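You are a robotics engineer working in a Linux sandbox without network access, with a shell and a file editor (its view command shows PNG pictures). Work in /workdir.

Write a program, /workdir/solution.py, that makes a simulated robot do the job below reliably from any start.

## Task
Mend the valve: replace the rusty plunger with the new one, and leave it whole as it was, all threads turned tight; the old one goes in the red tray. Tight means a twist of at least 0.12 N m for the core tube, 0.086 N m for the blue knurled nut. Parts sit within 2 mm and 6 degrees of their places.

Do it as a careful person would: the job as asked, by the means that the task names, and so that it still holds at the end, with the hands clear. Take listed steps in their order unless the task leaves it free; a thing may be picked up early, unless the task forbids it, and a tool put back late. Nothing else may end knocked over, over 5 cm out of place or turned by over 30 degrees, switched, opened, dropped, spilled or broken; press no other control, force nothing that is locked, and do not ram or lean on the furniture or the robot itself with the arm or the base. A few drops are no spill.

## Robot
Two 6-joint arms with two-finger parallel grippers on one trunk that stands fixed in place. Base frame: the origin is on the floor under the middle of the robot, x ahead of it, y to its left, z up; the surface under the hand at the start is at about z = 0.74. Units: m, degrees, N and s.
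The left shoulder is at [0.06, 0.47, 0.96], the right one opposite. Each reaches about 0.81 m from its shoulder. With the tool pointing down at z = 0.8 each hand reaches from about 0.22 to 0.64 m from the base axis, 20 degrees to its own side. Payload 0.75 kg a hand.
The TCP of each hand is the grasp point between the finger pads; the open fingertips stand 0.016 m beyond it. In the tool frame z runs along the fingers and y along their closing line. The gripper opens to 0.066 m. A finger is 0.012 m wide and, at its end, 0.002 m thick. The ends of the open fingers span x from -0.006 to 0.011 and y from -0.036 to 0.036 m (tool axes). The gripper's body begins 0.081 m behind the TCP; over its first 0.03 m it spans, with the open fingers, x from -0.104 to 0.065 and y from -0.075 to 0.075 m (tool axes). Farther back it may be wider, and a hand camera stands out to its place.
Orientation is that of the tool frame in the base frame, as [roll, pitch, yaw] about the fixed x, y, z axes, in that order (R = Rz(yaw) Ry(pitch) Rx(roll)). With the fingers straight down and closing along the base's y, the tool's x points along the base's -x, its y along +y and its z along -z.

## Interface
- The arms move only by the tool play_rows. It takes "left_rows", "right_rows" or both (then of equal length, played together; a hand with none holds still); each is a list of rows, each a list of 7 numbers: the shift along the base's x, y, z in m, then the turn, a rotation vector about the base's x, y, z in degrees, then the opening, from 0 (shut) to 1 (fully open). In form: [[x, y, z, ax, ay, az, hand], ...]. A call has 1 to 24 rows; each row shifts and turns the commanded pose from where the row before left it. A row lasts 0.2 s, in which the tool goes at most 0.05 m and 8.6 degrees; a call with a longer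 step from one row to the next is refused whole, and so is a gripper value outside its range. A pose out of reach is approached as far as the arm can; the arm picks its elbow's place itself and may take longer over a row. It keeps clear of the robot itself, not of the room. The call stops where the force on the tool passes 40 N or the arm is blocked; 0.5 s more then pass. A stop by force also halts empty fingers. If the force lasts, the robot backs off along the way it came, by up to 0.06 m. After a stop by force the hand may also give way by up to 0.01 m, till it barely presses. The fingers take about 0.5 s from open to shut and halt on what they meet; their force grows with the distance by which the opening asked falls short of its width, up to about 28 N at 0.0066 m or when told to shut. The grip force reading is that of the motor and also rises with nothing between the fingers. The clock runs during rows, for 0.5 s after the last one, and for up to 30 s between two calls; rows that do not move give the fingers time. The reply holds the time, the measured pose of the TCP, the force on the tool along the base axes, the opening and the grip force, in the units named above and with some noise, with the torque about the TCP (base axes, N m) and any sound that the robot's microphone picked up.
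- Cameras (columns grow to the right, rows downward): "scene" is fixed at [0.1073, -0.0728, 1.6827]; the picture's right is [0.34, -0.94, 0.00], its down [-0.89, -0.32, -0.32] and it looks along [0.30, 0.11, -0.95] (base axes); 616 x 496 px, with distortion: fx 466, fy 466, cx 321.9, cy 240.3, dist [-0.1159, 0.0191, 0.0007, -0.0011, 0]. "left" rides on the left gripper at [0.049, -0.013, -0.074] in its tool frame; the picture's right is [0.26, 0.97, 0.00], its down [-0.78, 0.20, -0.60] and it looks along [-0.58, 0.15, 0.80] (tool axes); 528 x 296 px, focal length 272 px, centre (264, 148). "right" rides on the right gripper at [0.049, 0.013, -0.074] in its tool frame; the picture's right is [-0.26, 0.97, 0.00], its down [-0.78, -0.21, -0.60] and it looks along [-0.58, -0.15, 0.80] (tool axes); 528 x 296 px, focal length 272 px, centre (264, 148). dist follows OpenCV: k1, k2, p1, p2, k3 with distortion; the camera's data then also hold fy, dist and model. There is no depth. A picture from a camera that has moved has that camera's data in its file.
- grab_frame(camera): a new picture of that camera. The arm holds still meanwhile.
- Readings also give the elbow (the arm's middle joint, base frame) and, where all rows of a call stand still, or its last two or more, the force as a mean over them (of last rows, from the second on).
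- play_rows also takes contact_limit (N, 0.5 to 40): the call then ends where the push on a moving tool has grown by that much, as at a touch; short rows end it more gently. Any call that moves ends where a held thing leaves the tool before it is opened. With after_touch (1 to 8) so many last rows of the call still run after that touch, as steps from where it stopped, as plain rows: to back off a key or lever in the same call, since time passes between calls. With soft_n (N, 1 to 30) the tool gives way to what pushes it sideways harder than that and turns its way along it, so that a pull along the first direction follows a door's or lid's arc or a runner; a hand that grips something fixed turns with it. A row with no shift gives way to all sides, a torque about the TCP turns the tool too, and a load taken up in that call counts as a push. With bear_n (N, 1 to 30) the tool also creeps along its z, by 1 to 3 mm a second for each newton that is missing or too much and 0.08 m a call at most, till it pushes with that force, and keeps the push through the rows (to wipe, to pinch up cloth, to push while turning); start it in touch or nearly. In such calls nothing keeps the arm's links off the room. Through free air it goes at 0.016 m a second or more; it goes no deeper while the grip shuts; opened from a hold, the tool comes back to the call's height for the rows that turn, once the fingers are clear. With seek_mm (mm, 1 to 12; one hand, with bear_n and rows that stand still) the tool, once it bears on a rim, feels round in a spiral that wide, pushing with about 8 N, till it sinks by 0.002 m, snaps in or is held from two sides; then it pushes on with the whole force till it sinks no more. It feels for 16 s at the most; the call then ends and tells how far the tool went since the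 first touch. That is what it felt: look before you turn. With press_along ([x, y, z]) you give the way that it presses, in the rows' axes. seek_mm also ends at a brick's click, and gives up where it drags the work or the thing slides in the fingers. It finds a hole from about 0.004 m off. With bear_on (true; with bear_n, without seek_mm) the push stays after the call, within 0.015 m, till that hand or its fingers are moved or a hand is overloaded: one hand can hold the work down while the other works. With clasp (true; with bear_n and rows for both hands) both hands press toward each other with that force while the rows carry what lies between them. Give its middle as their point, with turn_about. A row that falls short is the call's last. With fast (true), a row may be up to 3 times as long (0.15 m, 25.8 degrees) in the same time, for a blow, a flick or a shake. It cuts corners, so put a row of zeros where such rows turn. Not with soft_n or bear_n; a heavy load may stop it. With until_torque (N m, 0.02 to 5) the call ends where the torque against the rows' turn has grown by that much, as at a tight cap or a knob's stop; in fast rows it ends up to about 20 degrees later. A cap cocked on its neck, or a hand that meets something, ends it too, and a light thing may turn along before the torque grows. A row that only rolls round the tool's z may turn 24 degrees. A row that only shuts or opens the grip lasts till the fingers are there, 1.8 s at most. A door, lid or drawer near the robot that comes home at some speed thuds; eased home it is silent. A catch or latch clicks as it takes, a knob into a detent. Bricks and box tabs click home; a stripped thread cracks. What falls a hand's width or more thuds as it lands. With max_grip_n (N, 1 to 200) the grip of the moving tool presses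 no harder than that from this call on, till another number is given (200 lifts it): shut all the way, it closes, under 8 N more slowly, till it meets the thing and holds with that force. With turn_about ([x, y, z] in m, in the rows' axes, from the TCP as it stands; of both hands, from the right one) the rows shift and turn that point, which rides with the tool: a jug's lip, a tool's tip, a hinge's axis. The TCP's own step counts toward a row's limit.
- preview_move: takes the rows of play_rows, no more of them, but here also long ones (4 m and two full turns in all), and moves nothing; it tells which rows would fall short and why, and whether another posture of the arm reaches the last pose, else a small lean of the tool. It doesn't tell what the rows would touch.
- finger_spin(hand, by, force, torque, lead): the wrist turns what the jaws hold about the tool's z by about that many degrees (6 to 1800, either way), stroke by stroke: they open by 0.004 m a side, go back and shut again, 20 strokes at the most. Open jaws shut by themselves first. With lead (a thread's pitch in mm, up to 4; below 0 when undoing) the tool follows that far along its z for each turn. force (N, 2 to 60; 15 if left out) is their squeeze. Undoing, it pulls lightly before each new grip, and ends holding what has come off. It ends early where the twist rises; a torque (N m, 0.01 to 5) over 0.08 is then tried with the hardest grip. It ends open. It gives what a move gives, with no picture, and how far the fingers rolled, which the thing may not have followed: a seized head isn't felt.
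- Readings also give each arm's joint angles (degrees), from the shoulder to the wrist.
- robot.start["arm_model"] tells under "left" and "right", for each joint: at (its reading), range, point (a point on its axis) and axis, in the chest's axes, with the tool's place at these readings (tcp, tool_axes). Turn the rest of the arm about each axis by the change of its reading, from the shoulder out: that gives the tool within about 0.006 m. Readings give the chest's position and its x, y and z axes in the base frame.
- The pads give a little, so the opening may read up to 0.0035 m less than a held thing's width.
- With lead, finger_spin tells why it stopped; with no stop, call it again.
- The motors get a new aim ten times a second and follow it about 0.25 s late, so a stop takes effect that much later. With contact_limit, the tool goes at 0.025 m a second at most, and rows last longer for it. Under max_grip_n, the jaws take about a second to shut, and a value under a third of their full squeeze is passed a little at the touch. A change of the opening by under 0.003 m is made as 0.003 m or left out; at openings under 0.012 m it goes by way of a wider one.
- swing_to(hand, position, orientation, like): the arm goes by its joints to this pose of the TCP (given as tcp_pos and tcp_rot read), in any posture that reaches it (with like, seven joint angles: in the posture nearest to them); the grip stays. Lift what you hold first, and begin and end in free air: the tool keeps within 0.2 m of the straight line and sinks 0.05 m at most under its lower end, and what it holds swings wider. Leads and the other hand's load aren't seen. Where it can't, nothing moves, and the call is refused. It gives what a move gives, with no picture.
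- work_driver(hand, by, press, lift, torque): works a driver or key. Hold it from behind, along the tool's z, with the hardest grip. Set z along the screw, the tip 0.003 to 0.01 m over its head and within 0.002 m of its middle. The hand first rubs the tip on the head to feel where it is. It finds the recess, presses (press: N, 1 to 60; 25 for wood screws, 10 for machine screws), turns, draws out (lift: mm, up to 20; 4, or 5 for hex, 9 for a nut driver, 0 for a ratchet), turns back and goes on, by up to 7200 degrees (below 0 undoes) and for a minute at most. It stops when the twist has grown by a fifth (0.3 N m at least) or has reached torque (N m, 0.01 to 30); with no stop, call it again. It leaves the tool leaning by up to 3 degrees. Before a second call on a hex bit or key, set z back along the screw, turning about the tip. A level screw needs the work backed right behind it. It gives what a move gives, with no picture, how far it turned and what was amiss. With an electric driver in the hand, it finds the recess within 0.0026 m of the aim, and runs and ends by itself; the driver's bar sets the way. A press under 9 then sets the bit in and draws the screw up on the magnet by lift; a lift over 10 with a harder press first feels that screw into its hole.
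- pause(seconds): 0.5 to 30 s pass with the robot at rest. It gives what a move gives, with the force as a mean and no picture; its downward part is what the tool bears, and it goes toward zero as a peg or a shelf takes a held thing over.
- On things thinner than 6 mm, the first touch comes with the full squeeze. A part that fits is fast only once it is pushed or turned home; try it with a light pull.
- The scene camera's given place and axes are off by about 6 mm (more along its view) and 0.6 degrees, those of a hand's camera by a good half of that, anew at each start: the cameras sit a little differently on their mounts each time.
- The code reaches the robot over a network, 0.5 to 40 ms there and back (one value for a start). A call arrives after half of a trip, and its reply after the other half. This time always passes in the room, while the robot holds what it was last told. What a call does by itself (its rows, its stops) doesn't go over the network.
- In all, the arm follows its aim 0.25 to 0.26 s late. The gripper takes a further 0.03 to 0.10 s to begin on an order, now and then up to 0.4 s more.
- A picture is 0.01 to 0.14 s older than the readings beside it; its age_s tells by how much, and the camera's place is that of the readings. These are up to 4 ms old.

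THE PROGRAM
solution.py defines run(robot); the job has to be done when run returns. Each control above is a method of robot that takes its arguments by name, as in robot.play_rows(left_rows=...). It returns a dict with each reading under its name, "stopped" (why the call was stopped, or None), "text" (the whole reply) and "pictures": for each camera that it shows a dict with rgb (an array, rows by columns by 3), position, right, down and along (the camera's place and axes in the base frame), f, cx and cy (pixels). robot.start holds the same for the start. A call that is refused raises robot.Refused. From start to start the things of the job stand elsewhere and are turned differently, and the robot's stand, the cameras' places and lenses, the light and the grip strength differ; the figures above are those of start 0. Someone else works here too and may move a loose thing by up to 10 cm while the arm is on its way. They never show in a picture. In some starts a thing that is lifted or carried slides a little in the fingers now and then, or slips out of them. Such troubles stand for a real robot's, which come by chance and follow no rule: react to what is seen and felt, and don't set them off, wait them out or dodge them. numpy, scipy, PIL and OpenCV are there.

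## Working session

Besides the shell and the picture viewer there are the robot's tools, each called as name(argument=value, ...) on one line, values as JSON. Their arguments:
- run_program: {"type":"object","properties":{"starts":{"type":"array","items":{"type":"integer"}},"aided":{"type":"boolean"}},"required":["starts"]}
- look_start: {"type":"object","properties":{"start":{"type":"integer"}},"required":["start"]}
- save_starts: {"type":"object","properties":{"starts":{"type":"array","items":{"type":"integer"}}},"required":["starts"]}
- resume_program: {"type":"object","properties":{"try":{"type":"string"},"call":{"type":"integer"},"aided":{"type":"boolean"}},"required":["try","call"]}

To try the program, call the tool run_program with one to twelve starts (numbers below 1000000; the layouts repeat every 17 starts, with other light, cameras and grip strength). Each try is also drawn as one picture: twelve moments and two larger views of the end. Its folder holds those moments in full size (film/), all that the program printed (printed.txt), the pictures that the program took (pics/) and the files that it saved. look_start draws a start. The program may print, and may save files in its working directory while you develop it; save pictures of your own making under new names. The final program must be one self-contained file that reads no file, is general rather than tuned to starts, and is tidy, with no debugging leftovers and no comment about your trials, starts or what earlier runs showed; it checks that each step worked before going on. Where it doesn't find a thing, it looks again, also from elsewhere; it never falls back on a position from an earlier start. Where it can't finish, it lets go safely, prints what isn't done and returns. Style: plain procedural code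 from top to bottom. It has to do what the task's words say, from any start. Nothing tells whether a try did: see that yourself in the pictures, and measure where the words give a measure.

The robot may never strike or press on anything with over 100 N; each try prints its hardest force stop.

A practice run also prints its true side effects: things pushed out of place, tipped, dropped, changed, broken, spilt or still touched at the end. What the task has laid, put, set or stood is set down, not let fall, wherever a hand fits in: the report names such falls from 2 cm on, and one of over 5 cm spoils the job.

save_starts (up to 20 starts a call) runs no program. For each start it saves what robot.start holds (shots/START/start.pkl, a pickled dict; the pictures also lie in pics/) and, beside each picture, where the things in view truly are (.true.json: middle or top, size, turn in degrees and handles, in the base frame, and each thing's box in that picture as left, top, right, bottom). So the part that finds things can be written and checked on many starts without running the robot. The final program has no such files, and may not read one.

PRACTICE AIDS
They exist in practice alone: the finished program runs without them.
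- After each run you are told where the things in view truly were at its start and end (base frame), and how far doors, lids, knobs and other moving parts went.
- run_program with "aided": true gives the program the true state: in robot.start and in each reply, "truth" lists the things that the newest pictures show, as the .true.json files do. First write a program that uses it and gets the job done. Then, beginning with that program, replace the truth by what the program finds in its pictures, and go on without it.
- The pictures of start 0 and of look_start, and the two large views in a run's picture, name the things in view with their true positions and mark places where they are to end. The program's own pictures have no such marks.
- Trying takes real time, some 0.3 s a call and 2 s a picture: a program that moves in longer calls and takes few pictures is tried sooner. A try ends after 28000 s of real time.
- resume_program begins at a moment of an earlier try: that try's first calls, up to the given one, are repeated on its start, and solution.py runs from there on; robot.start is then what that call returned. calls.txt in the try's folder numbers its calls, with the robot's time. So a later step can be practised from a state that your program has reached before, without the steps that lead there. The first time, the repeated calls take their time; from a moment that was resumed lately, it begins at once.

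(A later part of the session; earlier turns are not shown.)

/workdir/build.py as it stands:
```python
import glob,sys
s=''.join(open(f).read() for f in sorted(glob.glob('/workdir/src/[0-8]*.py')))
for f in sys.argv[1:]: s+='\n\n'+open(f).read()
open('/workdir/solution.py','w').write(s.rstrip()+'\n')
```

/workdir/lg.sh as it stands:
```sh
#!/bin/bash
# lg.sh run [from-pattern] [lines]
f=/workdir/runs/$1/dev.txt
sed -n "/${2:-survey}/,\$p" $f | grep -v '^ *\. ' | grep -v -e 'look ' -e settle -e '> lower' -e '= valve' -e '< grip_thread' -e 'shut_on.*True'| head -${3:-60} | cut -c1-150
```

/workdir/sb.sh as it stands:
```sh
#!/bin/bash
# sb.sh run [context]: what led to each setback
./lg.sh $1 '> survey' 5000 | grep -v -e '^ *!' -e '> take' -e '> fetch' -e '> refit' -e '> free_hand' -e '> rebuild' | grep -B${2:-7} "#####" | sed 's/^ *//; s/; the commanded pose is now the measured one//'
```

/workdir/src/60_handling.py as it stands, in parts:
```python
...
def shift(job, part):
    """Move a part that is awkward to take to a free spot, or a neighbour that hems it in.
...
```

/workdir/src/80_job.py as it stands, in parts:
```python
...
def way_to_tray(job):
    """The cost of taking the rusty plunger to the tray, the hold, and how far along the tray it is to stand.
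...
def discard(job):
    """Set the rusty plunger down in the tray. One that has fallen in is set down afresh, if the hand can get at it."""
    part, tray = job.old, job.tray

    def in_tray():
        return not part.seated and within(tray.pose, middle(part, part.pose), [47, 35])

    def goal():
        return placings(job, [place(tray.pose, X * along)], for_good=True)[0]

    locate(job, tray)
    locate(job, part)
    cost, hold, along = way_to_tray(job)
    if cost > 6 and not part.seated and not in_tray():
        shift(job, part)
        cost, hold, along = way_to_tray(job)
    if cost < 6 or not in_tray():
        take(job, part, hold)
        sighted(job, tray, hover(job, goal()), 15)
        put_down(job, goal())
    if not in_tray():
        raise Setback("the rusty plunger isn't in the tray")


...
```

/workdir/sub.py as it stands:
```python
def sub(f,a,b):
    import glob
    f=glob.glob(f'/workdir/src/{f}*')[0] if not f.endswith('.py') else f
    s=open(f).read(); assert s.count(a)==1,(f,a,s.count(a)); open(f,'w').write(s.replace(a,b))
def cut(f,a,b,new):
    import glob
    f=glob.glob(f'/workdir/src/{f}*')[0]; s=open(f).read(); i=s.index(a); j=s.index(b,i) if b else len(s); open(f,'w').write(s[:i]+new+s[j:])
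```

run_program(starts=[57,104,107,119,120,121,122,123,125,126,127,128], aided=true)

```text
start 57: the program ran to its end; ended at 1359 s after 1015 calls; force stops 0; side effects: none; picture: runs/053_start57/film.png
truly, at the start (base frame, m): new plunger middle [0.328, -0.07, 0.763], turned 57.0 degrees; black coil middle [0.425, 0.101, 0.834], turned -90.0 degrees; core tube middle [0.425, 0.105, 0.83], turned -90.0 degrees; blue knurled nut middle [0.425, 0.105, 0.86], turned -90.0 degrees; reject tray top [0.5, -0.051, 0.744], turned 78.0 degrees; plunger holder middle [0.395, -0.085, 0.75], turned -90.0 degrees; red tray middle [0.5, -0.051, 0.752], turned 78.0 degrees; red lead middle [0.333, -0.361, 0.745]; blue lead middle [0.363, -0.373, 0.746]; blue plug middle [0.386, -0.423, 0.747], turned -90.0 degrees; red plug middle [0.386, -0.469, 0.747], turned -90.0 degrees
truly, at the end (base frame, m): black coil middle [0.425, 0.102, 0.834], turned -88.0 degrees; core tube middle [0.425, 0.105, 0.83], turned 16.0 degrees; blue knurled nut middle [0.425, 0.105, 0.86], turned -55.0 degrees; rusty plunger middle [0.502, -0.053, 0.767], turned -151.0 degrees; red lead middle [0.333, -0.361, 0.745]; blue lead middle [0.363, -0.373, 0.746]; blue plug middle [0.386, -0.423, 0.747], turned -90.0 degrees; red plug middle [0.386, -0.469, 0.747], turned -90.0 degrees; plunger holder middle [0.395, -0.085, 0.75], turned -90.0 degrees
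The valve is mended.

start 104: the program ran to its end; ended at 1384 s after 1025 calls; force stops 0; side effects: none; picture: runs/053_start104/film.png
truly, at the start (base frame, m): new plunger middle [0.322, -0.046, 0.763], turned 172.0 degrees; black coil middle [0.375, 0.201, 0.834], turned -90.0 degrees; core tube middle [0.375, 0.205, 0.83], turned -90.0 degrees; blue knurled nut middle [0.375, 0.205, 0.86], turned -90.0 degrees; reject tray top [0.448, 0.064, 0.744], turned 149.0 degrees; plunger holder middle [0.345, 0.015, 0.75], turned -90.0 degrees; red tray middle [0.448, 0.064, 0.752], turned 149.0 degrees; red lead middle [0.283, -0.261, 0.745]; blue lead middle [0.313, -0.273, 0.746]; blue plug middle [0.336, -0.323, 0.747], turned -90.0 degrees; valve leaflet middle [0.666, 0.244, 0.873], turned -81.0 degrees; red plug middle [0.336, -0.369, 0.747], turned -90.0 degrees
truly, at the end (base frame, m): black coil middle [0.375, 0.201, 0.834], turned -90.0 degrees; core tube middle [0.375, 0.205, 0.83], turned 25.0 degrees; blue knurled nut middle [0.375, 0.205, 0.86], turned -79.0 degrees; blue plug middle [0.336, -0.323, 0.747], turned -90.0 degrees; red plug middle [0.336, -0.369, 0.747], turned -90.0 degrees; blue lead middle [0.313, -0.273, 0.746]; red lead middle [0.283, -0.261, 0.745]
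The valve is mended.

start 107: the program ran to its end; ended at 1389 s after 1061 calls; force stops 0; side effects: none; picture: runs/053_start107/film.png
truly, at the start (base frame, m): new plunger middle [0.349, 0.132, 0.771], turned 76.0 degrees; black coil middle [0.37, 0.16, 0.834], turned -45.0 degrees; core tube middle [0.368, 0.163, 0.83], turned -45.0 degrees; blue knurled nut middle [0.368, 0.163, 0.86], turned -45.0 degrees; reject tray top [0.53, 0.074, 0.744], turned 128.0 degrees; plunger holder middle [0.481, 0.007, 0.75], turned -45.0 degrees; red tray middle [0.53, 0.074, 0.752], turned 128.0 degrees; valve leaflet middle [0.558, 0.388, 0.873], turned -31.0 degrees
truly, at the end (base frame, m): black coil middle [0.37, 0.16, 0.834], turned -45.0 degrees; core tube middle [0.368, 0.163, 0.83], turned 75.0 degrees; blue knurled nut middle [0.368, 0.163, 0.86], turned -7.0 degrees; rusty plunger middle [0.532, 0.072, 0.767], turned -45.0 degrees; reject tray top [0.53, 0.074, 0.744], turned 128.0 degrees; valve leaflet middle [0.558, 0.388, 0.873], turned -31.0 degrees
The valve is mended.

start 119: the program ran to its end; ended at 1466 s after 1115 calls; force stops 0; side effects: none; picture: runs/053_start119/film.png
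truly, at the start (base frame, m): new plunger middle [0.305, -0.085, 0.763], turned 8.0 degrees; black coil middle [0.425, 0.101, 0.834], turned -90.0 degrees; core tube middle [0.425, 0.105, 0.83], turned -90.0 degrees; blue knurled nut middle [0.425, 0.105, 0.86], turned -90.0 degrees; reject tray top [0.524, 0.091, 0.744], turned 9.0 degrees; plunger holder middle [0.395, -0.085, 0.75], turned -90.0 degrees; red lead middle [0.333, -0.361, 0.745]; red tray middle [0.524, 0.091, 0.752], turned 9.0 degrees; blue lead middle [0.363, -0.373, 0.746]; blue plug middle [0.386, -0.423, 0.747], turned -90.0 degrees; valve leaflet middle [0.727, 0.028, 0.873], turned -96.0 degrees
truly, at the end (base frame, m): black coil middle [0.425, 0.101, 0.834], turned -88.0 degrees; core tube middle [0.425, 0.105, 0.83], turned 15.0 degrees; blue knurled nut middle [0.425, 0.105, 0.86], turned -85.0 degrees; rusty plunger middle [0.526, 0.091, 0.767], turned -87.0 degrees; reject tray top [0.524, 0.091, 0.744], turned 9.0 degrees; red lead middle [0.333, -0.361, 0.745]; blue lead middle [0.363, -0.373, 0.746]; blue plug middle [0.386, -0.423, 0.747], turned -90.0 degrees; red plug middle [0.386, -0.469, 0.747], turned -90.0 degrees; plunger holder middle [0.395, -0.085, 0.75], turned -90.0 degrees
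The valve is mended.

start 120: the program ran to its end; ended at 1347 s after 1025 calls; force stops 0; side effects: none; picture: runs/053_start120/film.png
truly, at the start (base frame, m): new plunger middle [0.475, 0.166, 0.763], turned -125.0 degrees; black coil middle [0.375, 0.151, 0.834], turned -90.0 degrees; core tube middle [0.375, 0.155, 0.83], turned -90.0 degrees; blue knurled nut middle [0.375, 0.155, 0.86], turned -90.0 degrees; reject tray top [0.449, 0.016, 0.744], turned -129.0 degrees; plunger holder middle [0.345, -0.035, 0.75], turned -90.0 degrees; red tray middle [0.449, 0.016, 0.752], turned -129.0 degrees; red lead middle [0.283, -0.311, 0.745]; blue lead middle [0.313, -0.323, 0.746]; blue plug middle [0.336, -0.373, 0.747], turned -90.0 degrees; valve leaflet middle [0.673, 0.138, 0.873], turned -94.0 degrees; red plug middle [0.336, -0.419, 0.747], turned -90.0 degrees
truly, at the end (base frame, m): black coil middle [0.375, 0.151, 0.834], turned -88.0 degrees; core tube middle [0.375, 0.155, 0.83], turned 27.0 degrees; blue knurled nut middle [0.375, 0.155, 0.86], turned -50.0 degrees; rusty plunger middle [0.45, 0.015, 0.767], turned -90.0 degrees; blue lead middle [0.313, -0.323, 0.746]; blue plug middle [0.336, -0.373, 0.747], turned -90.0 degrees; red lead middle [0.283, -0.311, 0.745]; red plug middle [0.336, -0.419, 0.747], turned -90.0 degrees; plunger holder middle [0.345, -0.035, 0.75], turned -90.0 degrees
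The valve is mended.

start 121: the program ran to its end; ended at 1343 s after 995 calls; force stops 0; side effects: none; picture: runs/053_start121/film.png
truly, at the start (base frame, m): new plunger middle [0.322, -0.046, 0.763], turned 172.0 degrees; black coil middle [0.375, 0.201, 0.834], turned -90.0 degrees; core tube middle [0.375, 0.205, 0.83], turned -90.0 degrees; blue knurled nut middle [0.375, 0.205, 0.86], turned -90.0 degrees; reject tray top [0.448, 0.064, 0.744], turned 149.0 degrees; plunger holder middle [0.345, 0.015, 0.75], turned -90.0 degrees; red tray middle [0.448, 0.064, 0.752], turned 149.0 degrees; red lead middle [0.283, -0.261, 0.745]; blue lead middle [0.313, -0.273, 0.746]; valve leaflet middle [0.666, 0.244, 0.873], turned -81.0 degrees; blue plug middle [0.336, -0.323, 0.747], turned -90.0 degrees
truly, at the end (base frame, m): black coil middle [0.375, 0.201, 0.834], turned -89.0 degrees; core tube middle [0.375, 0.205, 0.83], turned 27.0 degrees; blue knurled nut middle [0.375, 0.205, 0.86], turned -46.0 degrees; rusty plunger middle [0.449, 0.061, 0.767], turned -91.0 degrees; reject tray top [0.448, 0.064, 0.744], turned 149.0 degrees; blue plug middle [0.336, -0.323, 0.747], turned -90.0 degrees; red plug middle [0.336, -0.369, 0.747], turned -90.0 degrees; blue lead middle [0.313, -0.273, 0.746]; red lead middle [0.283, -0.261, 0.745]
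The valve is mended.

start 122: the program ran to its end; ended at 1358 s after 1019 calls; force stops 0; side effects: none; picture: runs/053_start122/film.png
truly, at the start (base frame, m): new plunger middle [0.307, 0.199, 0.763], turned 118.0 degrees; black coil middle [0.375, 0.201, 0.834], turned -90.0 degrees; core tube middle [0.375, 0.205, 0.83], turned -90.0 degrees; blue knurled nut middle [0.375, 0.205, 0.86], turned -90.0 degrees; reject tray top [0.446, 0.058, 0.744], turned 113.0 degrees; plunger holder middle [0.345, 0.015, 0.75], turned -90.0 degrees; red tray middle [0.446, 0.058, 0.752], turned 113.0 degrees; red lead middle [0.283, -0.261, 0.745]; blue lead middle [0.313, -0.273, 0.746]; blue plug middle [0.336, -0.323, 0.747], turned -90.0 degrees
truly, at the end (base frame, m): black coil middle [0.375, 0.201, 0.834], turned -89.0 degrees; core tube middle [0.375, 0.205, 0.83], turned 26.0 degrees; blue knurled nut middle [0.375, 0.205, 0.86], turned -31.0 degrees; rusty plunger middle [0.446, 0.056, 0.767], turned -90.0 degrees; reject tray top [0.446, 0.058, 0.744], turned 113.0 degrees; blue plug middle [0.336, -0.323, 0.747], turned -90.0 degrees; red plug middle [0.336, -0.369, 0.747], turned -90.0 degrees; blue lead middle [0.313, -0.273, 0.746]; red lead middle [0.283, -0.261, 0.745]
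The valve is mended.

start 123: the program ran to its end; ended at 1460 s after 1074 calls; force stops 0; side effects: none; picture: runs/053_start123/film.png
truly, at the start (base frame, m): new plunger middle [0.396, 0.103, 0.763], turned -76.0 degrees; black coil middle [0.425, 0.201, 0.834], turned -90.0 degrees; core tube middle [0.425, 0.205, 0.83], turned -90.0 degrees; blue knurled nut middle [0.425, 0.205, 0.86], turned -90.0 degrees; reject tray top [0.515, 0.015, 0.744], turned -90.0 degrees; plunger holder middle [0.395, 0.015, 0.75], turned -90.0 degrees; red tray middle [0.515, 0.015, 0.752], turned -90.0 degrees; red lead middle [0.333, -0.261, 0.745]; blue lead middle [0.363, -0.273, 0.746]; valve leaflet middle [0.686, 0.196, 0.873], turned -93.0 degrees; blue plug middle [0.386, -0.323, 0.747], turned -90.0 degrees
truly, at the end (base frame, m): black coil middle [0.425, 0.201, 0.834], turned -90.0 degrees; core tube middle [0.425, 0.205, 0.83], turned 29.0 degrees; blue knurled nut middle [0.425, 0.205, 0.86], turned -42.0 degrees; rusty plunger middle [0.517, 0.015, 0.767], turned -121.0 degrees; reject tray top [0.515, 0.015, 0.744], turned -90.0 degrees; red lead middle [0.333, -0.261, 0.745]; blue plug middle [0.386, -0.323, 0.747], turned -90.0 degrees; blue lead middle [0.363, -0.273, 0.746]; red plug middle [0.386, -0.369, 0.747], turned -90.0 degrees
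Setback: the spring is not where it was
The valve is mended.

start 125: the program ran to its end; ended at 1452 s after 1056 calls; force stops 0; side effects: none; picture: runs/053_start125/film.png
truly, at the start (base frame, m): new plunger middle [0.328, -0.07, 0.763], turned 57.0 degrees; black coil middle [0.425, 0.101, 0.834], turned -90.0 degrees; core tube middle [0.425, 0.105, 0.83], turned -90.0 degrees; blue knurled nut middle [0.425, 0.105, 0.86], turned -90.0 degrees; reject tray top [0.5, -0.051, 0.744], turned 78.0 degrees; plunger holder middle [0.395, -0.085, 0.75], turned -90.0 degrees; red tray middle [0.5, -0.051, 0.752], turned 78.0 degrees; red lead middle [0.333, -0.361, 0.745]; blue lead middle [0.363, -0.373, 0.746]; blue plug middle [0.386, -0.423, 0.747], turned -90.0 degrees
truly, at the end (base frame, m): black coil middle [0.425, 0.101, 0.834], turned -88.0 degrees; core tube middle [0.425, 0.105, 0.83], turned 18.0 degrees; blue knurled nut middle [0.425, 0.105, 0.86], turned -92.0 degrees; rusty plunger middle [0.504, -0.052, 0.767], turned -148.0 degrees; reject tray top [0.5, -0.051, 0.744], turned 78.0 degrees; red lead middle [0.333, -0.361, 0.745]; blue lead middle [0.363, -0.373, 0.746]; blue plug middle [0.386, -0.423, 0.747], turned -90.0 degrees; red plug middle [0.386, -0.469, 0.747], turned -90.0 degrees; plunger holder middle [0.395, -0.085, 0.75], turned -90.0 degrees
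Setback: the spring is not where it was
The valve is mended.

start 126: the program ran to its end; ended at 1522 s after 1112 calls; force stops 0; side effects: none; picture: runs/053_start126/film.png
truly, at the start (base frame, m): new plunger middle [0.237, -0.053, 0.763], turned 177.0 degrees; black coil middle [0.375, 0.051, 0.834], turned -90.0 degrees; core tube middle [0.375, 0.055, 0.83], turned -90.0 degrees; blue knurled nut middle [0.375, 0.055, 0.86], turned -90.0 degrees; reject tray top [0.459, -0.047, 0.744], turned 59.0 degrees; plunger holder middle [0.345, -0.135, 0.75], turned -90.0 degrees; red tray middle [0.459, -0.047, 0.752], turned 59.0 degrees; valve leaflet middle [0.697, -0.052, 0.873], turned -92.0 degrees
truly, at the end (base frame, m): black coil middle [0.375, 0.051, 0.834], turned -89.0 degrees; core tube middle [0.375, 0.055, 0.83], turned 147.0 degrees; blue knurled nut middle [0.375, 0.055, 0.86], turned -51.0 degrees; rusty plunger middle [0.459, -0.047, 0.767], turned -89.0 degrees; reject tray top [0.459, -0.047, 0.744], turned 59.0 degrees; red lead middle [0.283, -0.411, 0.745]; blue lead middle [0.313, -0.423, 0.746]; blue plug middle [0.336, -0.473, 0.747], turned -90.0 degrees; red plug middle [0.336, -0.519, 0.747], turned -90.0 degrees; plunger holder middle [0.345, -0.135, 0.75], turned -90.0 degrees
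Setback: the core tube is not where it was
The valve is mended.

start 127: the program ran to its end; ended at 1395 s after 1044 calls; force stops 0; side effects: none; picture: runs/053_start127/film.png
truly, at the start (base frame, m): new plunger middle [0.434, 0.077, 0.763], turned 122.0 degrees; black coil middle [0.375, 0.151, 0.834], turned -90.0 degrees; core tube middle [0.375, 0.155, 0.83], turned -90.0 degrees; blue knurled nut middle [0.375, 0.155, 0.86], turned -90.0 degrees; reject tray top [0.465, -0.035, 0.744], turned -90.0 degrees; plunger holder middle [0.345, -0.035, 0.75], turned -90.0 degrees; red tray middle [0.465, -0.035, 0.752], turned -90.0 degrees; red lead middle [0.283, -0.311, 0.745]; blue lead middle [0.313, -0.323, 0.746]; blue plug middle [0.336, -0.373, 0.747], turned -90.0 degrees
truly, at the end (base frame, m): black coil middle [0.375, 0.151, 0.834], turned -89.0 degrees; core tube middle [0.375, 0.155, 0.83], turned 32.0 degrees; blue knurled nut middle [0.375, 0.155, 0.86], turned -47.0 degrees; rusty plunger middle [0.465, -0.037, 0.767], turned -120.0 degrees; reject tray top [0.465, -0.035, 0.744], turned -90.0 degrees; blue lead middle [0.313, -0.323, 0.746]; red lead middle [0.283, -0.311, 0.745]; blue plug middle [0.336, -0.373, 0.747], turned -90.0 degrees; red plug middle [0.336, -0.419, 0.747], turned -90.0 degrees; plunger holder middle [0.345, -0.035, 0.75], turned -90.0 degrees
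The valve is mended.

start 128: the program ran to its end; ended at 2250 s after 1471 calls; force stops 0; side effects: none; picture: runs/053_start128/film.png
truly, at the start (base frame, m): new plunger middle [0.358, 0.055, 0.763], turned -42.0 degrees; black coil middle [0.425, 0.001, 0.834], turned -90.0 degrees; core tube middle [0.425, 0.005, 0.83], turned -90.0 degrees; blue knurled nut middle [0.425, 0.005, 0.86], turned -90.0 degrees; reject tray top [0.508, -0.123, 0.744], turned 121.0 degrees; plunger holder middle [0.395, -0.185, 0.75], turned -90.0 degrees; red tray middle [0.508, -0.123, 0.752], turned 121.0 degrees
truly, at the end (base frame, m): black coil middle [0.425, 0.001, 0.834], turned -89.0 degrees; core tube middle [0.425, 0.005, 0.83], turned -123.0 degrees; blue knurled nut middle [0.425, 0.005, 0.86], turned 8.0 degrees; rusty plunger middle [0.497, -0.104, 0.767], turned -44.0 degrees; reject tray top [0.508, -0.123, 0.744], turned 121.0 degrees; red lead middle [0.333, -0.461, 0.745]; blue lead middle [0.363, -0.473, 0.746]; plunger holder middle [0.395, -0.185, 0.75], turned -90.0 degrees; blue plug middle [0.386, -0.523, 0.747], turned -90.0 degrees; red plug middle [0.386, -0.569, 0.747], turned -90.0 degrees; red tray middle [0.508, -0.123, 0.752], turned 121.0 degrees
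Setback: stopped in row 3 (left hand): the held thing left the tool; the commanded pose is now the measured one
Setback: the rusty plunger met something on its way down
The valve is mended.
```

```bash
cd /workdir && cp -r src src_053 && ./lg.sh 053_start128 '> discard' 400 | grep -v -e '^ *!' -e convincing | sed -n '1,/> rebuild/p' | cut -c1-140 | head -70;  ./sb.sh 053_start128 5 | head -8
```

```text
> discard  call 482
  = best_hold rusty plunger -> (14, <[26.1  0.  31.4] z[-77   0 -64] y90>)
  = best_hold rusty plunger -> (8.852, <[24.3  0.  33.2] z[-71   0 -71] y79>)
  = best_hold rusty plunger -> (32.47, <[26.1  0.  31.4] z[-77   0 -64] y90>)
  > take rusty plunger <[24.3  0.  33.2] z[-71   0 -71] y79> call 482
    > grasp rusty plunger <[24.3  0.  33.2] z[-71   0 -71] y79> call 482
      < lower -0.002625
    < grasp <[23.4  0.2 31.8] z[-71   0 -71] y79>
    > draw_up <[405.7  -3.2 819.6] z[ 68 -20 -71] y164> 0.02 call 499
##### Setback: stopped in row 3 (left hand): the held thing left the tool; the commanded pose is now the measured one call 509
> free_hand  call 509
> discard  call 513
  > in_valve rusty plunger 0.5 call 513
    = match fit 0.24 m0.00 n47 <[411.9  -4.7 780. ] z[  0   0 100] y89>
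    = match fit 0.56 m0.00 n40 <[411.4  -5.1 779.6] z[  0   0 100] y89>
    = match fit 0.30 m0.00 n44 <[411.5  -5.3 779.9] z[  0   0 100] y89>
  < in_valve False
  > hunt rusty plunger call 524
    > recognise rusty plunger call 537
      = leads rusty plunger -> 
    < recognise False
    > in_valve rusty plunger 0.5 call 537
      = match fit 0.25 m0.00 n46 <[413.2  -4.8 778.8] z[  1   0 100] y89>
      = match fit 0.49 m0.00 n43 <[412.5  -5.8 779.9] z[  0   0 100] y89>
      = match fit 0.29 m0.00 n44 <[411.2  -5.2 778.9] z[  0   0 100] y89>
    < in_valve False
    > on_valve rusty plunger call 547
      = perch rusty plunger -> fit 0.67 m0.64 n226 <[404.5   3.2 798.7] z[ 65 -69  31] y-27>
    < on_valve True
  < hunt True
  = best_hold rusty plunger -> (47.63, <[32.9  0.   6.4] z[-98   0  21] y0>)
  = best_hold rusty plunger -> (41.21, <[32.9  0.   6.4] z[-98   0  21] y0>)
  = best_hold rusty plunger -> (51.76, <[32.9  0.   6.4] z[-98   0  21] y0>)
  > shift rusty plunger call 557
    = best_hold rusty plunger -> (62.75, <[23.1  0.  34.2] z[-67   0 -75] y180>)
    = best_hold rusty plunger -> (2.152, <[33.3  0.  16.8] z[-99   0 -14] y180>)
    > take rusty plunger <[33.3  0.  16.8] z[-99   0 -14] y180> call 557
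      > grasp rusty plunger <[33.3  0.  16.8] z[-99   0 -14] y180> call 557
        < lower -0.0004982
      < grasp <[32.6  0.1 15.9] z[-99   0 -15] y180>
    > park  call 576
        = hold rusty plunger True <[33.  -0.2 13.6] z[-99   0 -12] y-180> chg [ 0.5 -0.2 -2.3  0.   1.7 -0. ]
      = is_clear <[265.  180.  745.1] z[100   0   0] y0> -> True
      > put_down <[265.  180.  745.1] z[100   0   0] y0> call 580
        < lower 0.008736
    > examine rusty plunger call 597
      = leads rusty plunger -> fit 0.71 m0.57 n216 <[266.  178.5 745.1] z[100  -1   0] y177>
    < examine True
  = best_hold rusty plunger -> (42.09, <[-22.1   0.   27.3] z[ 87   0 -50] y0>)
  = best_hold rusty plunger -> (53.62, <[ 3.9 22.3 12.3] z[   0 -100    0] y0>)
  = best_hold rusty plunger -> (34.1, <[-22.1   0.   27.3] z[ 87   0 -50] y0>)
  = best_hold rusty plunger -> (44.23, <[ 3.9 22.3 12.3] z[   0 -100    0] y0>)
  = best_hold rusty plunger -> (48.28, <[-22.1   0.   27.3] z[ 87   0 -50] y0>)
  = best_hold rusty plunger -> (59.87, <[ 3.3 22.3 12.7] z[   0 -100    0] y0>)
  > take rusty plunger <[-22.1   0.   27.3] z[ 87   0 -50] y0> call 613
    > grasp rusty plunger <[-22.1   0.   27.3] z[ 87   0 -50] y0> call 613
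      < lower -0.0002224
    < grasp <[-21.9   0.4  27.1] z[ 87   0 -50] y0>
  = hold rusty plunger True <[-22.7  -0.1  26.7] z[ 86   0 -51] y0> chg [-0.8 -0.1 -0.4 -0.1  0.9 -0. ]
  > put_down <[ 479.9 -115.5  742.3] z[  0   0 100] y-90> call 639
    < lower 0.09571
##### Setback: the rusty plunger met something on its way down call 712
> free_hand  call 712
  > park  call 714
      = hold rusty plunger True <[-22.8  -0.1  26.4] z[ 86   0 -51] y0> chg [-0.1 -0.  -0.2 -0.1  0.3 -0. ]
    = is_clear <[265.  180.  745.1] z[100   0   0] y0> -> True
    > put_down <[265.  180.  745.1] z[100   0   0] y0> call 720
      < lower 0.008706
> discard  call 740
  = best_hold rusty plunger -> (41.24, <[-22.    0.   27.4] z[ 86   0 -50] y0>)
= best_hold rusty plunger -> (32.47, <[26.1  0.  31.4] z[-77   0 -64] y90>)
> grasp rusty plunger <[24.3  0.  33.2] z[-71   0 -71] y79> call 482
< lower -0.002625
< grasp <[23.4  0.2 31.8] z[-71   0 -71] y79>
> draw_up <[405.7  -3.2 819.6] z[ 68 -20 -71] y164> 0.02 call 499
##### Setback: stopped in row 3 (left hand): the held thing left the tool call 509
--
< grasp <[-21.9   0.4  27.1] z[ 87   0 -50] y0>
```

```bash
cd /workdir && ./lg.sh 053_start128 '> discard  call 740' 400 | grep -v -e '^ *!' -e convincing | sed -n '1,/> rebuild/p' | cut -c1-140 | head -50; awk '/> draw_up <\[405.7/{f=1} f' runs/053_start128/dev.txt | head -16 | cut -c1-150; grep -l "left the tool" runs/0[45]*/printed.txt
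```

```text
> discard  call 740
  = best_hold rusty plunger -> (41.24, <[-22.    0.   27.4] z[ 86   0 -50] y0>)
  = best_hold rusty plunger -> (52.85, <[ 3.9 22.3 12.3] z[   0 -100    0] y0>)
  = best_hold rusty plunger -> (32.95, <[-22.    0.   27.4] z[ 86   0 -50] y0>)
  = best_hold rusty plunger -> (43.22, <[ 3.9 22.3 12.3] z[   0 -100    0] y0>)
  = best_hold rusty plunger -> (47.33, <[-22.    0.   27.4] z[ 86   0 -50] y0>)
  = best_hold rusty plunger -> (59.71, <[ 3.3 22.3 12.7] z[   0 -100    0] y0>)
  > shift rusty plunger call 740
    = best_hold rusty plunger -> (0.8523, <[27.7  0.  29.5] z[-82   0 -58] y180>)
    > take rusty plunger <[27.7  0.  29.5] z[-82   0 -58] y180> call 740
      > grasp rusty plunger <[27.7  0.  29.5] z[-82   0 -58] y180> call 740
        < lower 0.0004207
      < grasp <[27.5  0.7 30.5] z[-82   0 -58] y180>
    > park  call 763
        = hold rusty plunger True <[27.6 -0.  30.2] z[-82   0 -57] y-180> chg [ 0.1 -0.  -0.3  0.   0.4  0. ]
      = is_clear <[447.3 195.  738.3] z[  0   0 100] y45> -> True
      > put_down <[447.3 195.  738.3] z[  0   0 100] y45> call 767
        < lower 0.008384
    > examine rusty plunger call 792
      = leads rusty plunger -> fit 0.82 m0.63 n219 <[448.8 193.7 738.1] z[  0   0 100] y3>
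    < examine True
  = best_hold rusty plunger -> (14.28, <[26.1  0.  31.4] z[-77   0 -64] y-123>)
  = best_hold rusty plunger -> (8.398, <[-17.1   0.   33.2] z[ 71   0 -71] y0>)
  = best_hold rusty plunger -> (30.3, <[26.1  0.  31.4] z[-77   0 -64] y-123>)
  > take rusty plunger <[-17.1   0.   33.2] z[ 71   0 -71] y0> call 807
    > grasp rusty plunger <[-17.1   0.   33.2] z[ 71   0 -71] y0> call 807
      < lower -0.0004861
    < grasp <[-16.9  -0.4  31.8] z[ 71   0 -71] y0>
  = hold rusty plunger True <[-16.8  -0.1  31.5] z[ 71   0 -71] y0> chg [ 0.2 -0.1 -0.3 -0.1  0.2 -0. ]
  > put_down <[ 480.4 -115.1  742.3] z[  0   0 100] y-30> call 832
    < lower 0.007266
> rebuild  call 854
    > draw_up <[405.7  -3.2 819.6] z[ 68 -20 -71] y164> 0.02 call 499
      .  798.7 [405.2  -3.  819.7] tilt [ 38.9 -11.4] q6 96 F [2.4, -5.6, -1.9] Tz -0.09 op 0.0126 33.2  
      .  799.9 [405.2  -2.8 820.1] tilt [ 38.7 -11.3] q6 96 F [4.0, -6.7, -3.6] Tz -0.12 op 0.0126 33.0  
      .  801.0 [405.2  -2.8 822.4] tilt [ 38.8 -11.4] q6 96 F [2.3, -5.2, -4.3] Tz -0.1 op 0.0126 33.3  
      .  802.2 [404.6  -2.6 825.6] tilt [ 38.8 -11.3] q6 96 F [1.6, -4.4, -2.7] Tz -0.12 op 0.0126 33.1  
      .  803.4 [404.9  -2.7 828.4] tilt [ 39.  -11.3] q6 96 F [0.6, -4.3, -3.7] Tz -0.05 op 0.0126 33.6  
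      .  804.5 [405.1  -3.3 832.9] tilt [ 39.2 -11.4] q6 95 F [2.6, -3.0, -3.3] Tz -0.11 op 0.0126 33.6  
      .  805.7 [405.9  -4.  836.6] tilt [ 39.4 -11.6] q6 95 F [3.1, -4.0, -3.2] Tz -0.04 op 0.0126 33.3  
      .  806.8 [405.2  -3.3 839.3] tilt [ 39.2 -11.5] q6 94 F [1.7, -2.9, -3.2] Tz -0.12 op 0.0126 32.9  
      .  808.0 [405.   -2.7 841.7] tilt [ 39.  -11.4] q6 93 F [2.0, -4.2, -3.1] Tz 0.05 op 0.0126 33.1  
  .  809.8 [405.2  -1.6 865. ] tilt [ 39.1 -11.1] q6 89 F [0.5, 0.4, -2.4] Tz -0.04 op 0.0 25.6 stopped in row 3 (left hand): the held thing left the 
! discard stopped in row 3 (left hand): the held thing left the tool; the commanded pose is now the measured one
##### Setback: stopped in row 3 (left hand): the held thing left the tool; the commanded pose is now the measured one call 509
> free_hand  call 509
  .  810.8 [404.8  -1.2 865. ] tilt [ 39.1 -11. ] q6 89 F [-0.9, 1.7, 0.0] Tz -0.02 op 0.0 25.1  
  .  811.9 [405.8  -2.1 867. ] tilt [ 39.2 -11.2] q6 89 F [0.7, -2.4, -1.4] Tz 0.03 op 0.0 26.0  
runs/045_start34/printed.txt
runs/045_start38/printed.txt
runs/045_start41/printed.txt
runs/046_start52/printed.txt
runs/046_start56/printed.txt
runs/046_start62/printed.txt
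runs/049_start88/printed.txt
runs/051_start103/printed.txt
runs/051_start94/printed.txt
runs/053_start128/printed.txt
```

```bash
cd /workdir && python - <<'E'
from sub import *
sub('80','''    if cost > 6 and not part.seated and not in_tray():
        shift(job, part)
        cost, hold, along = way_to_tray(job)
''','''    for bearable in (6, 12, 12):  # once it has been shifted, some of the cost must be due to the tray's place
        if cost > bearable and not part.seated and not in_tray():
            shift(job, part)
            cost, hold, along = way_to_tray(job)
''')
E
python build.py devlog.py drops.py
```

```text
(no output)
```

run_program(starts=[129,130,131,132,133,134,135,136,137,139,141,145], aided=true)

```text
start 129: the program ran to its end; ended at 1473 s after 1082 calls; force stops 0; side effects: none; picture: runs/054_start129/film.png
truly, at the start (base frame, m): new plunger middle [0.277, 0.113, 0.763], turned 133.0 degrees; black coil middle [0.425, 0.151, 0.834], turned -90.0 degrees; core tube middle [0.425, 0.155, 0.83], turned -90.0 degrees; blue knurled nut middle [0.425, 0.155, 0.86], turned -90.0 degrees; reject tray top [0.504, 0.019, 0.744], turned -129.0 degrees; plunger holder middle [0.395, -0.035, 0.75], turned -90.0 degrees; red tray middle [0.504, 0.019, 0.752], turned -129.0 degrees; red lead middle [0.333, -0.311, 0.745]
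truly, at the end (base frame, m): black coil middle [0.425, 0.151, 0.834], turned -90.0 degrees; core tube middle [0.425, 0.155, 0.83], turned 25.0 degrees; blue knurled nut middle [0.425, 0.155, 0.86], turned -69.0 degrees; rusty plunger middle [0.503, 0.019, 0.767], turned -90.0 degrees; reject tray top [0.504, 0.019, 0.744], turned -129.0 degrees; red lead middle [0.333, -0.311, 0.745]; blue lead middle [0.363, -0.323, 0.746]; blue plug middle [0.386, -0.373, 0.747], turned -90.0 degrees; red plug middle [0.386, -0.419, 0.747], turned -90.0 degrees; plunger holder middle [0.395, -0.035, 0.75], turned -90.0 degrees
Setback: induced drop of coil in park/put_down
Setback: the coil met something on its way down
The valve is mended.

start 130: the program ran to its end; ended at 1856 s after 1289 calls; force stops 0; side effects: none; picture: runs/054_start130/film.png
truly, at the start (base frame, m): new plunger middle [0.456, 0.086, 0.763], turned -62.0 degrees; black coil middle [0.375, 0.051, 0.834], turned -90.0 degrees; core tube middle [0.375, 0.055, 0.83], turned -90.0 degrees; blue knurled nut middle [0.375, 0.055, 0.86], turned -90.0 degrees; reject tray top [0.449, -0.067, 0.744], turned 91.0 degrees; plunger holder middle [0.345, -0.135, 0.75], turned -90.0 degrees; red tray middle [0.449, -0.067, 0.752], turned 91.0 degrees
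truly, at the end (base frame, m): black coil middle [0.375, 0.051, 0.834], turned -91.0 degrees; core tube middle [0.375, 0.055, 0.83], turned 17.0 degrees; blue knurled nut middle [0.375, 0.055, 0.86], turned -48.0 degrees; rusty plunger middle [0.451, -0.069, 0.767], turned -123.0 degrees; reject tray top [0.449, -0.067, 0.744], turned 91.0 degrees; red lead middle [0.283, -0.411, 0.745]; blue lead middle [0.313, -0.423, 0.746]; blue plug middle [0.336, -0.473, 0.747], turned -90.0 degrees; red plug middle [0.336, -0.519, 0.747], turned -90.0 degrees; plunger holder middle [0.345, -0.135, 0.75], turned -90.0 degrees; red tray middle [0.449, -0.067, 0.752], turned 91.0 degrees
Setback: induced drop of new plunger in refit/insert
Setback: the fingers met something on their way down to the new plunger
Setback: the fingers met something on their way down to the new plunger
The valve is mended.

start 131: the program ran to its end; ended at 1944 s after 1377 calls; force stops 0; side effects: none; picture: runs/054_start131/film.png
truly, at the start (base frame, m): new plunger middle [0.358, 0.293, 0.747], turned -89.0 degrees; black coil middle [0.425, 0.251, 0.834], turned -90.0 degrees; core tube middle [0.425, 0.255, 0.83], turned -90.0 degrees; blue knurled nut middle [0.425, 0.255, 0.86], turned -90.0 degrees; reject tray top [0.491, 0.087, 0.744], turned 96.0 degrees; plunger holder middle [0.395, 0.065, 0.75], turned -90.0 degrees; red tray middle [0.491, 0.087, 0.752], turned 96.0 degrees; red lead middle [0.333, -0.211, 0.745]; blue lead middle [0.363, -0.223, 0.746]; blue plug middle [0.386, -0.273, 0.747], turned -90.0 degrees; red plug middle [0.386, -0.319, 0.747], turned -90.0 degrees
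truly, at the end (base frame, m): black coil middle [0.425, 0.251, 0.834], turned -90.0 degrees; core tube middle [0.425, 0.255, 0.83], turned 26.0 degrees; blue knurled nut middle [0.425, 0.255, 0.86], turned -64.0 degrees; rusty plunger middle [0.49, 0.086, 0.767], turned 167.0 degrees; reject tray top [0.491, 0.087, 0.744], turned 96.0 degrees; red plug middle [0.386, -0.319, 0.747], turned -90.0 degrees; blue plug middle [0.386, -0.273, 0.747], turned -90.0 degrees; blue lead middle [0.363, -0.223, 0.746]; red lead middle [0.333, -0.211, 0.745]
Setback: induced drop of spring in park/put_down
Setback: induced drop of rusty plunger in take/draw_up
Setback: the rusty plunger is not where it was
Setback: the new plunger is not where it was
Setback: the core tube has slid in the fingers
The valve is mended.

start 132: the program ran to its end; ended at 1594 s after 1141 calls; force stops 0; side effects: none; picture: runs/054_start132/film.png
truly, at the start (base frame, m): new plunger middle [0.365, 0.025, 0.763], turned 104.0 degrees; black coil middle [0.375, 0.151, 0.834], turned -90.0 degrees; core tube middle [0.375, 0.155, 0.83], turned -90.0 degrees; blue knurled nut middle [0.375, 0.155, 0.86], turned -90.0 degrees; reject tray top [0.471, 0.11, 0.744], turned 64.0 degrees; plunger holder middle [0.345, -0.035, 0.75], turned -90.0 degrees; red tray middle [0.471, 0.11, 0.752], turned 64.0 degrees; red lead middle [0.283, -0.311, 0.745]; blue lead middle [0.313, -0.323, 0.746]; blue plug middle [0.336, -0.373, 0.747], turned -90.0 degrees
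truly, at the end (base frame, m): black coil middle [0.375, 0.151, 0.834], turned -90.0 degrees; core tube middle [0.375, 0.155, 0.83], turned 12.0 degrees; blue knurled nut middle [0.375, 0.155, 0.86], turned -82.0 degrees; rusty plunger middle [0.472, 0.109, 0.767], turned -89.0 degrees; reject tray top [0.471, 0.11, 0.744], turned 64.0 degrees; blue lead middle [0.313, -0.323, 0.746]; red lead middle [0.283, -0.311, 0.745]; blue plug middle [0.336, -0.373, 0.747], turned -90.0 degrees; red plug middle [0.336, -0.419, 0.747], turned -90.0 degrees; plunger holder middle [0.345, -0.035, 0.75], turned -90.0 degrees
Setback: induced drop of nut in park/is_clear
Setback: induced drop of new plunger in refit/insert
The valve is mended.

start 133: the program ran to its end; ended at 1590 s after 1170 calls; force stops 0; side effects: none; picture: runs/054_start133/film.png
truly, at the start (base frame, m): new plunger middle [0.465, 0.023, 0.763], turned -151.0 degrees; black coil middle [0.375, 0.151, 0.834], turned -90.0 degrees; core tube middle [0.375, 0.155, 0.83], turned -90.0 degrees; blue knurled nut middle [0.375, 0.155, 0.86], turned -90.0 degrees; reject tray top [0.381, -0.124, 0.744], turned -176.0 degrees; plunger holder middle [0.345, -0.035, 0.75], turned -90.0 degrees; red tray middle [0.381, -0.124, 0.752], turned -176.0 degrees; valve leaflet middle [0.611, 0.123, 0.873], turned -96.0 degrees; red lead middle [0.283, -0.311, 0.745]; blue lead middle [0.313, -0.323, 0.746]
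truly, at the end (base frame, m): black coil middle [0.375, 0.151, 0.834], turned -89.0 degrees; core tube middle [0.375, 0.155, 0.83], turned -30.0 degrees; blue knurled nut middle [0.375, 0.155, 0.86], turned -61.0 degrees; rusty plunger middle [0.384, -0.128, 0.767], turned -142.0 degrees; reject tray top [0.381, -0.124, 0.744], turned -176.0 degrees; blue lead middle [0.313, -0.323, 0.746]; red lead middle [0.283, -0.311, 0.745]; blue plug middle [0.336, -0.373, 0.747], turned -90.0 degrees; red plug middle [0.336, -0.419, 0.747], turned -90.0 degrees; red tray middle [0.381, -0.124, 0.752], turned -176.0 degrees; plunger holder middle [0.345, -0.035, 0.75], turned -90.0 degrees
Setback: induced drop of coil in take/draw_up
Setback: stopped in row 6 (left hand): the held thing left the tool; the commanded pose is now the measured one
Setback: induced drop of core tube in unscrew/draw_up
The valve is mended.

start 134: the program ran to its end; ended at 1490 s after 1070 calls; force stops 0; side effects: none; picture: runs/054_start134/film.png
truly, at the start (base frame, m): new plunger middle [0.283, -0.074, 0.763], turned 60.0 degrees; black coil middle [0.375, 0.151, 0.834], turned -90.0 degrees; core tube middle [0.375, 0.155, 0.83], turned -90.0 degrees; blue knurled nut middle [0.375, 0.155, 0.86], turned -90.0 degrees; reject tray top [0.465, -0.035, 0.744], turned -90.0 degrees; plunger holder middle [0.345, -0.035, 0.75], turned -90.0 degrees; red tray middle [0.465, -0.035, 0.752], turned -90.0 degrees; red lead middle [0.283, -0.311, 0.745]; blue lead middle [0.313, -0.323, 0.746]
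truly, at the end (base frame, m): black coil middle [0.375, 0.151, 0.834], turned -90.0 degrees; core tube middle [0.375, 0.155, 0.83], turned 27.0 degrees; blue knurled nut middle [0.375, 0.155, 0.86], turned -76.0 degrees; rusty plunger middle [0.468, -0.037, 0.767], turned -133.0 degrees; reject tray top [0.465, -0.035, 0.744], turned -90.0 degrees; blue lead middle [0.313, -0.323, 0.746]; red lead middle [0.283, -0.311, 0.745]; blue plug middle [0.336, -0.373, 0.747], turned -90.0 degrees; red plug middle [0.336, -0.419, 0.747], turned -90.0 degrees; plunger holder middle [0.345, -0.035, 0.75], turned -90.0 degrees
Setback: induced drop of nut in park/put_down
Setback: induced drop of spring in take/draw_up
Setback: the spring is not where it was
The valve is mended.

start 135: the program ran to its end; ended at 1719 s after 1227 calls; force stops 0; side effects: none; picture: runs/054_start135/film.png
truly, at the start (base frame, m): new plunger middle [0.397, 0.223, 0.747], turned -45.0 degrees; black coil middle [0.37, 0.16, 0.834], turned -45.0 degrees; core tube middle [0.368, 0.163, 0.83], turned -45.0 degrees; blue knurled nut middle [0.368, 0.163, 0.86], turned -45.0 degrees; reject tray top [0.51, 0.122, 0.744], turned -93.0 degrees; plunger holder middle [0.481, 0.007, 0.75], turned -45.0 degrees; valve leaflet middle [0.591, 0.382, 0.873], turned -42.0 degrees; red tray middle [0.51, 0.122, 0.752], turned -93.0 degrees
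truly, at the end (base frame, m): black coil middle [0.37, 0.16, 0.834], turned -44.0 degrees; core tube middle [0.368, 0.163, 0.83], turned 103.0 degrees; blue knurled nut middle [0.368, 0.163, 0.86], turned -12.0 degrees; rusty plunger middle [0.508, 0.122, 0.751], turned 46.0 degrees; reject tray top [0.51, 0.122, 0.744], turned -94.0 degrees; valve leaflet middle [0.591, 0.382, 0.873], turned -42.0 degrees
Setback: induced drop of spring in park/is_clear
Setback: induced drop of rusty plunger in discard
The valve is mended.

start 136: the program ran to its end; ended at 1520 s after 1151 calls; force stops 0; side effects: none; picture: runs/054_start136/film.png
truly, at the start (base frame, m): new plunger middle [0.305, -0.085, 0.763], turned 8.0 degrees; black coil middle [0.425, 0.101, 0.834], turned -90.0 degrees; core tube middle [0.425, 0.105, 0.83], turned -90.0 degrees; blue knurled nut middle [0.425, 0.105, 0.86], turned -90.0 degrees; reject tray top [0.524, 0.091, 0.744], turned 9.0 degrees; plunger holder middle [0.395, -0.085, 0.75], turned -90.0 degrees; red tray middle [0.524, 0.091, 0.752], turned 9.0 degrees; red lead middle [0.333, -0.361, 0.745]
truly, at the end (base frame, m): black coil middle [0.425, 0.102, 0.834], turned -88.0 degrees; core tube middle [0.425, 0.105, 0.83], turned 19.0 degrees; blue knurled nut middle [0.425, 0.105, 0.86], turned -59.0 degrees; rusty plunger middle [0.525, 0.091, 0.767], turned -87.0 degrees; reject tray top [0.524, 0.091, 0.744], turned 9.0 degrees; red lead middle [0.333, -0.361, 0.745]; blue lead middle [0.363, -0.373, 0.746]; blue plug middle [0.386, -0.423, 0.747], turned -90.0 degrees; red plug middle [0.386, -0.469, 0.747], turned -90.0 degrees; plunger holder middle [0.395, -0.085, 0.75], turned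 -90.0 degrees
Setback: induced drop of nut in put_down/lower
Setback: induced drop of coil in park/put_down
The valve is mended.

start 137: the program ran to its end; ended at 1461 s after 1078 calls; force stops 0; side effects: none; picture: runs/054_start137/film.png
truly, at the start (base frame, m): new plunger middle [0.475, 0.166, 0.763], turned -125.0 degrees; black coil middle [0.375, 0.151, 0.834], turned -90.0 degrees; core tube middle [0.375, 0.155, 0.83], turned -90.0 degrees; blue knurled nut middle [0.375, 0.155, 0.86], turned -90.0 degrees; reject tray top [0.449, 0.016, 0.744], turned -129.0 degrees; plunger holder middle [0.345, -0.035, 0.75], turned -90.0 degrees; red tray middle [0.449, 0.016, 0.752], turned -129.0 degrees; red lead middle [0.283, -0.311, 0.745]; blue lead middle [0.313, -0.323, 0.746]
truly, at the end (base frame, m): black coil middle [0.375, 0.151, 0.834], turned -90.0 degrees; core tube middle [0.375, 0.155, 0.83], turned -31.0 degrees; blue knurled nut middle [0.375, 0.155, 0.86], turned -51.0 degrees; rusty plunger middle [0.448, 0.017, 0.767], turned -92.0 degrees; blue lead middle [0.313, -0.323, 0.746]; blue plug middle [0.336, -0.373, 0.747], turned -90.0 degrees; red lead middle [0.283, -0.311, 0.745]; red plug middle [0.336, -0.419, 0.747], turned -90.0 degrees; plunger holder middle [0.345, -0.035, 0.75], turned -90.0 degrees
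Setback: induced drop of nut in park/put_down
Setback: induced drop of core tube in park/is_clear
The valve is mended.

start 139: the program ran to its end; ended at 1484 s after 1101 calls; force stops 0; side effects: none; picture: runs/054_start139/film.png
truly, at the start (base frame, m): new plunger middle [0.307, 0.2, 0.763], turned 118.0 degrees; black coil middle [0.375, 0.201, 0.834], turned -90.0 degrees; core tube middle [0.375, 0.205, 0.83], turned -90.0 degrees; blue knurled nut middle [0.375, 0.205, 0.86], turned -90.0 degrees; reject tray top [0.446, 0.058, 0.744], turned 113.0 degrees; plunger holder middle [0.345, 0.015, 0.75], turned -90.0 degrees; red tray middle [0.446, 0.058, 0.752], turned 113.0 degrees; red lead middle [0.283, -0.261, 0.745]; blue lead middle [0.313, -0.273, 0.746]; blue plug middle [0.336, -0.323, 0.747], turned -90.0 degrees
truly, at the end (base frame, m): black coil middle [0.375, 0.202, 0.834], turned -88.0 degrees; core tube middle [0.375, 0.205, 0.83], turned 11.0 degrees; blue knurled nut middle [0.375, 0.205, 0.86], turned -53.0 degrees; rusty plunger middle [0.446, 0.059, 0.767], turned -82.0 degrees; reject tray top [0.446, 0.058, 0.744], turned 113.0 degrees; blue plug middle [0.336, -0.323, 0.747], turned -90.0 degrees; red plug middle [0.336, -0.369, 0.747], turned -90.0 degrees; blue lead middle [0.313, -0.273, 0.746]; red lead middle [0.283, -0.261, 0.745]
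Setback: induced drop of coil in park/is_clear
Setback: induced drop of rusty plunger in discard
The valve is mended.

start 141: the program ran to its end; ended at 1599 s after 1135 calls; force stops 0; side effects: none; picture: runs/054_start141/film.png
truly, at the start (base frame, m): new plunger middle [0.349, 0.132, 0.771], turned 75.0 degrees; black coil middle [0.37, 0.16, 0.834], turned -45.0 degrees; core tube middle [0.368, 0.163, 0.83], turned -45.0 degrees; blue knurled nut middle [0.368, 0.163, 0.86], turned -45.0 degrees; reject tray top [0.53, 0.074, 0.744], turned 128.0 degrees; plunger holder middle [0.481, 0.007, 0.75], turned -45.0 degrees; valve leaflet middle [0.558, 0.387, 0.873], turned -31.0 degrees; red tray middle [0.53, 0.074, 0.752], turned 128.0 degrees
truly, at the end (base frame, m): black coil middle [0.37, 0.16, 0.834], turned -44.0 degrees; core tube middle [0.368, 0.163, 0.83], turned 77.0 degrees; blue knurled nut middle [0.368, 0.163, 0.86], turned -21.0 degrees; rusty plunger middle [0.533, 0.072, 0.767], turned -44.0 degrees; reject tray top [0.53, 0.074, 0.744], turned 128.0 degrees; valve leaflet middle [0.558, 0.387, 0.873], turned -31.0 degrees
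Setback: induced drop of coil in park/is_clear
Setback: induced drop of new plunger in park/is_clear
Setback: the new plunger is not where it was
The valve is mended.

start 145: the program ran to its end; ended at 1818 s after 1236 calls; force stops 0; side effects: none; picture: runs/054_start145/film.png
truly, at the start (base frame, m): new plunger middle [0.358, 0.055, 0.763], turned -42.0 degrees; black coil middle [0.425, 0.001, 0.834], turned -90.0 degrees; core tube middle [0.425, 0.005, 0.83], turned -90.0 degrees; blue knurled nut middle [0.425, 0.005, 0.86], turned -90.0 degrees; reject tray top [0.508, -0.123, 0.744], turned 121.0 degrees; plunger holder middle [0.395, -0.185, 0.75], turned -90.0 degrees; red tray middle [0.508, -0.123, 0.752], turned 121.0 degrees; red lead middle [0.333, -0.461, 0.745]; blue lead middle [0.363, -0.473, 0.746]; valve leaflet middle [0.74, -0.074, 0.873], turned -83.0 degrees
truly, at the end (base frame, m): black coil middle [0.425, 0.002, 0.834], turned -89.0 degrees; core tube middle [0.425, 0.005, 0.83], turned -120.0 degrees; blue knurled nut middle [0.425, 0.005, 0.86], turned -177.0 degrees; rusty plunger middle [0.497, -0.107, 0.767], turned -81.0 degrees; reject tray top [0.508, -0.123, 0.744], turned 121.0 degrees; red lead middle [0.333, -0.461, 0.745]; blue lead middle [0.363, -0.473, 0.746]; plunger holder middle [0.395, -0.185, 0.75], turned -90.0 degrees; blue plug middle [0.386, -0.523, 0.747], turned -90.0 degrees; red plug middle [0.386, -0.569, 0.747], turned -90.0 degrees; red tray middle [0.508, -0.123, 0.752], turned 121.0 degrees
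Setback: induced drop of nut in park/put_down
Setback: induced drop of rusty plunger in discard
The valve is mended.
```

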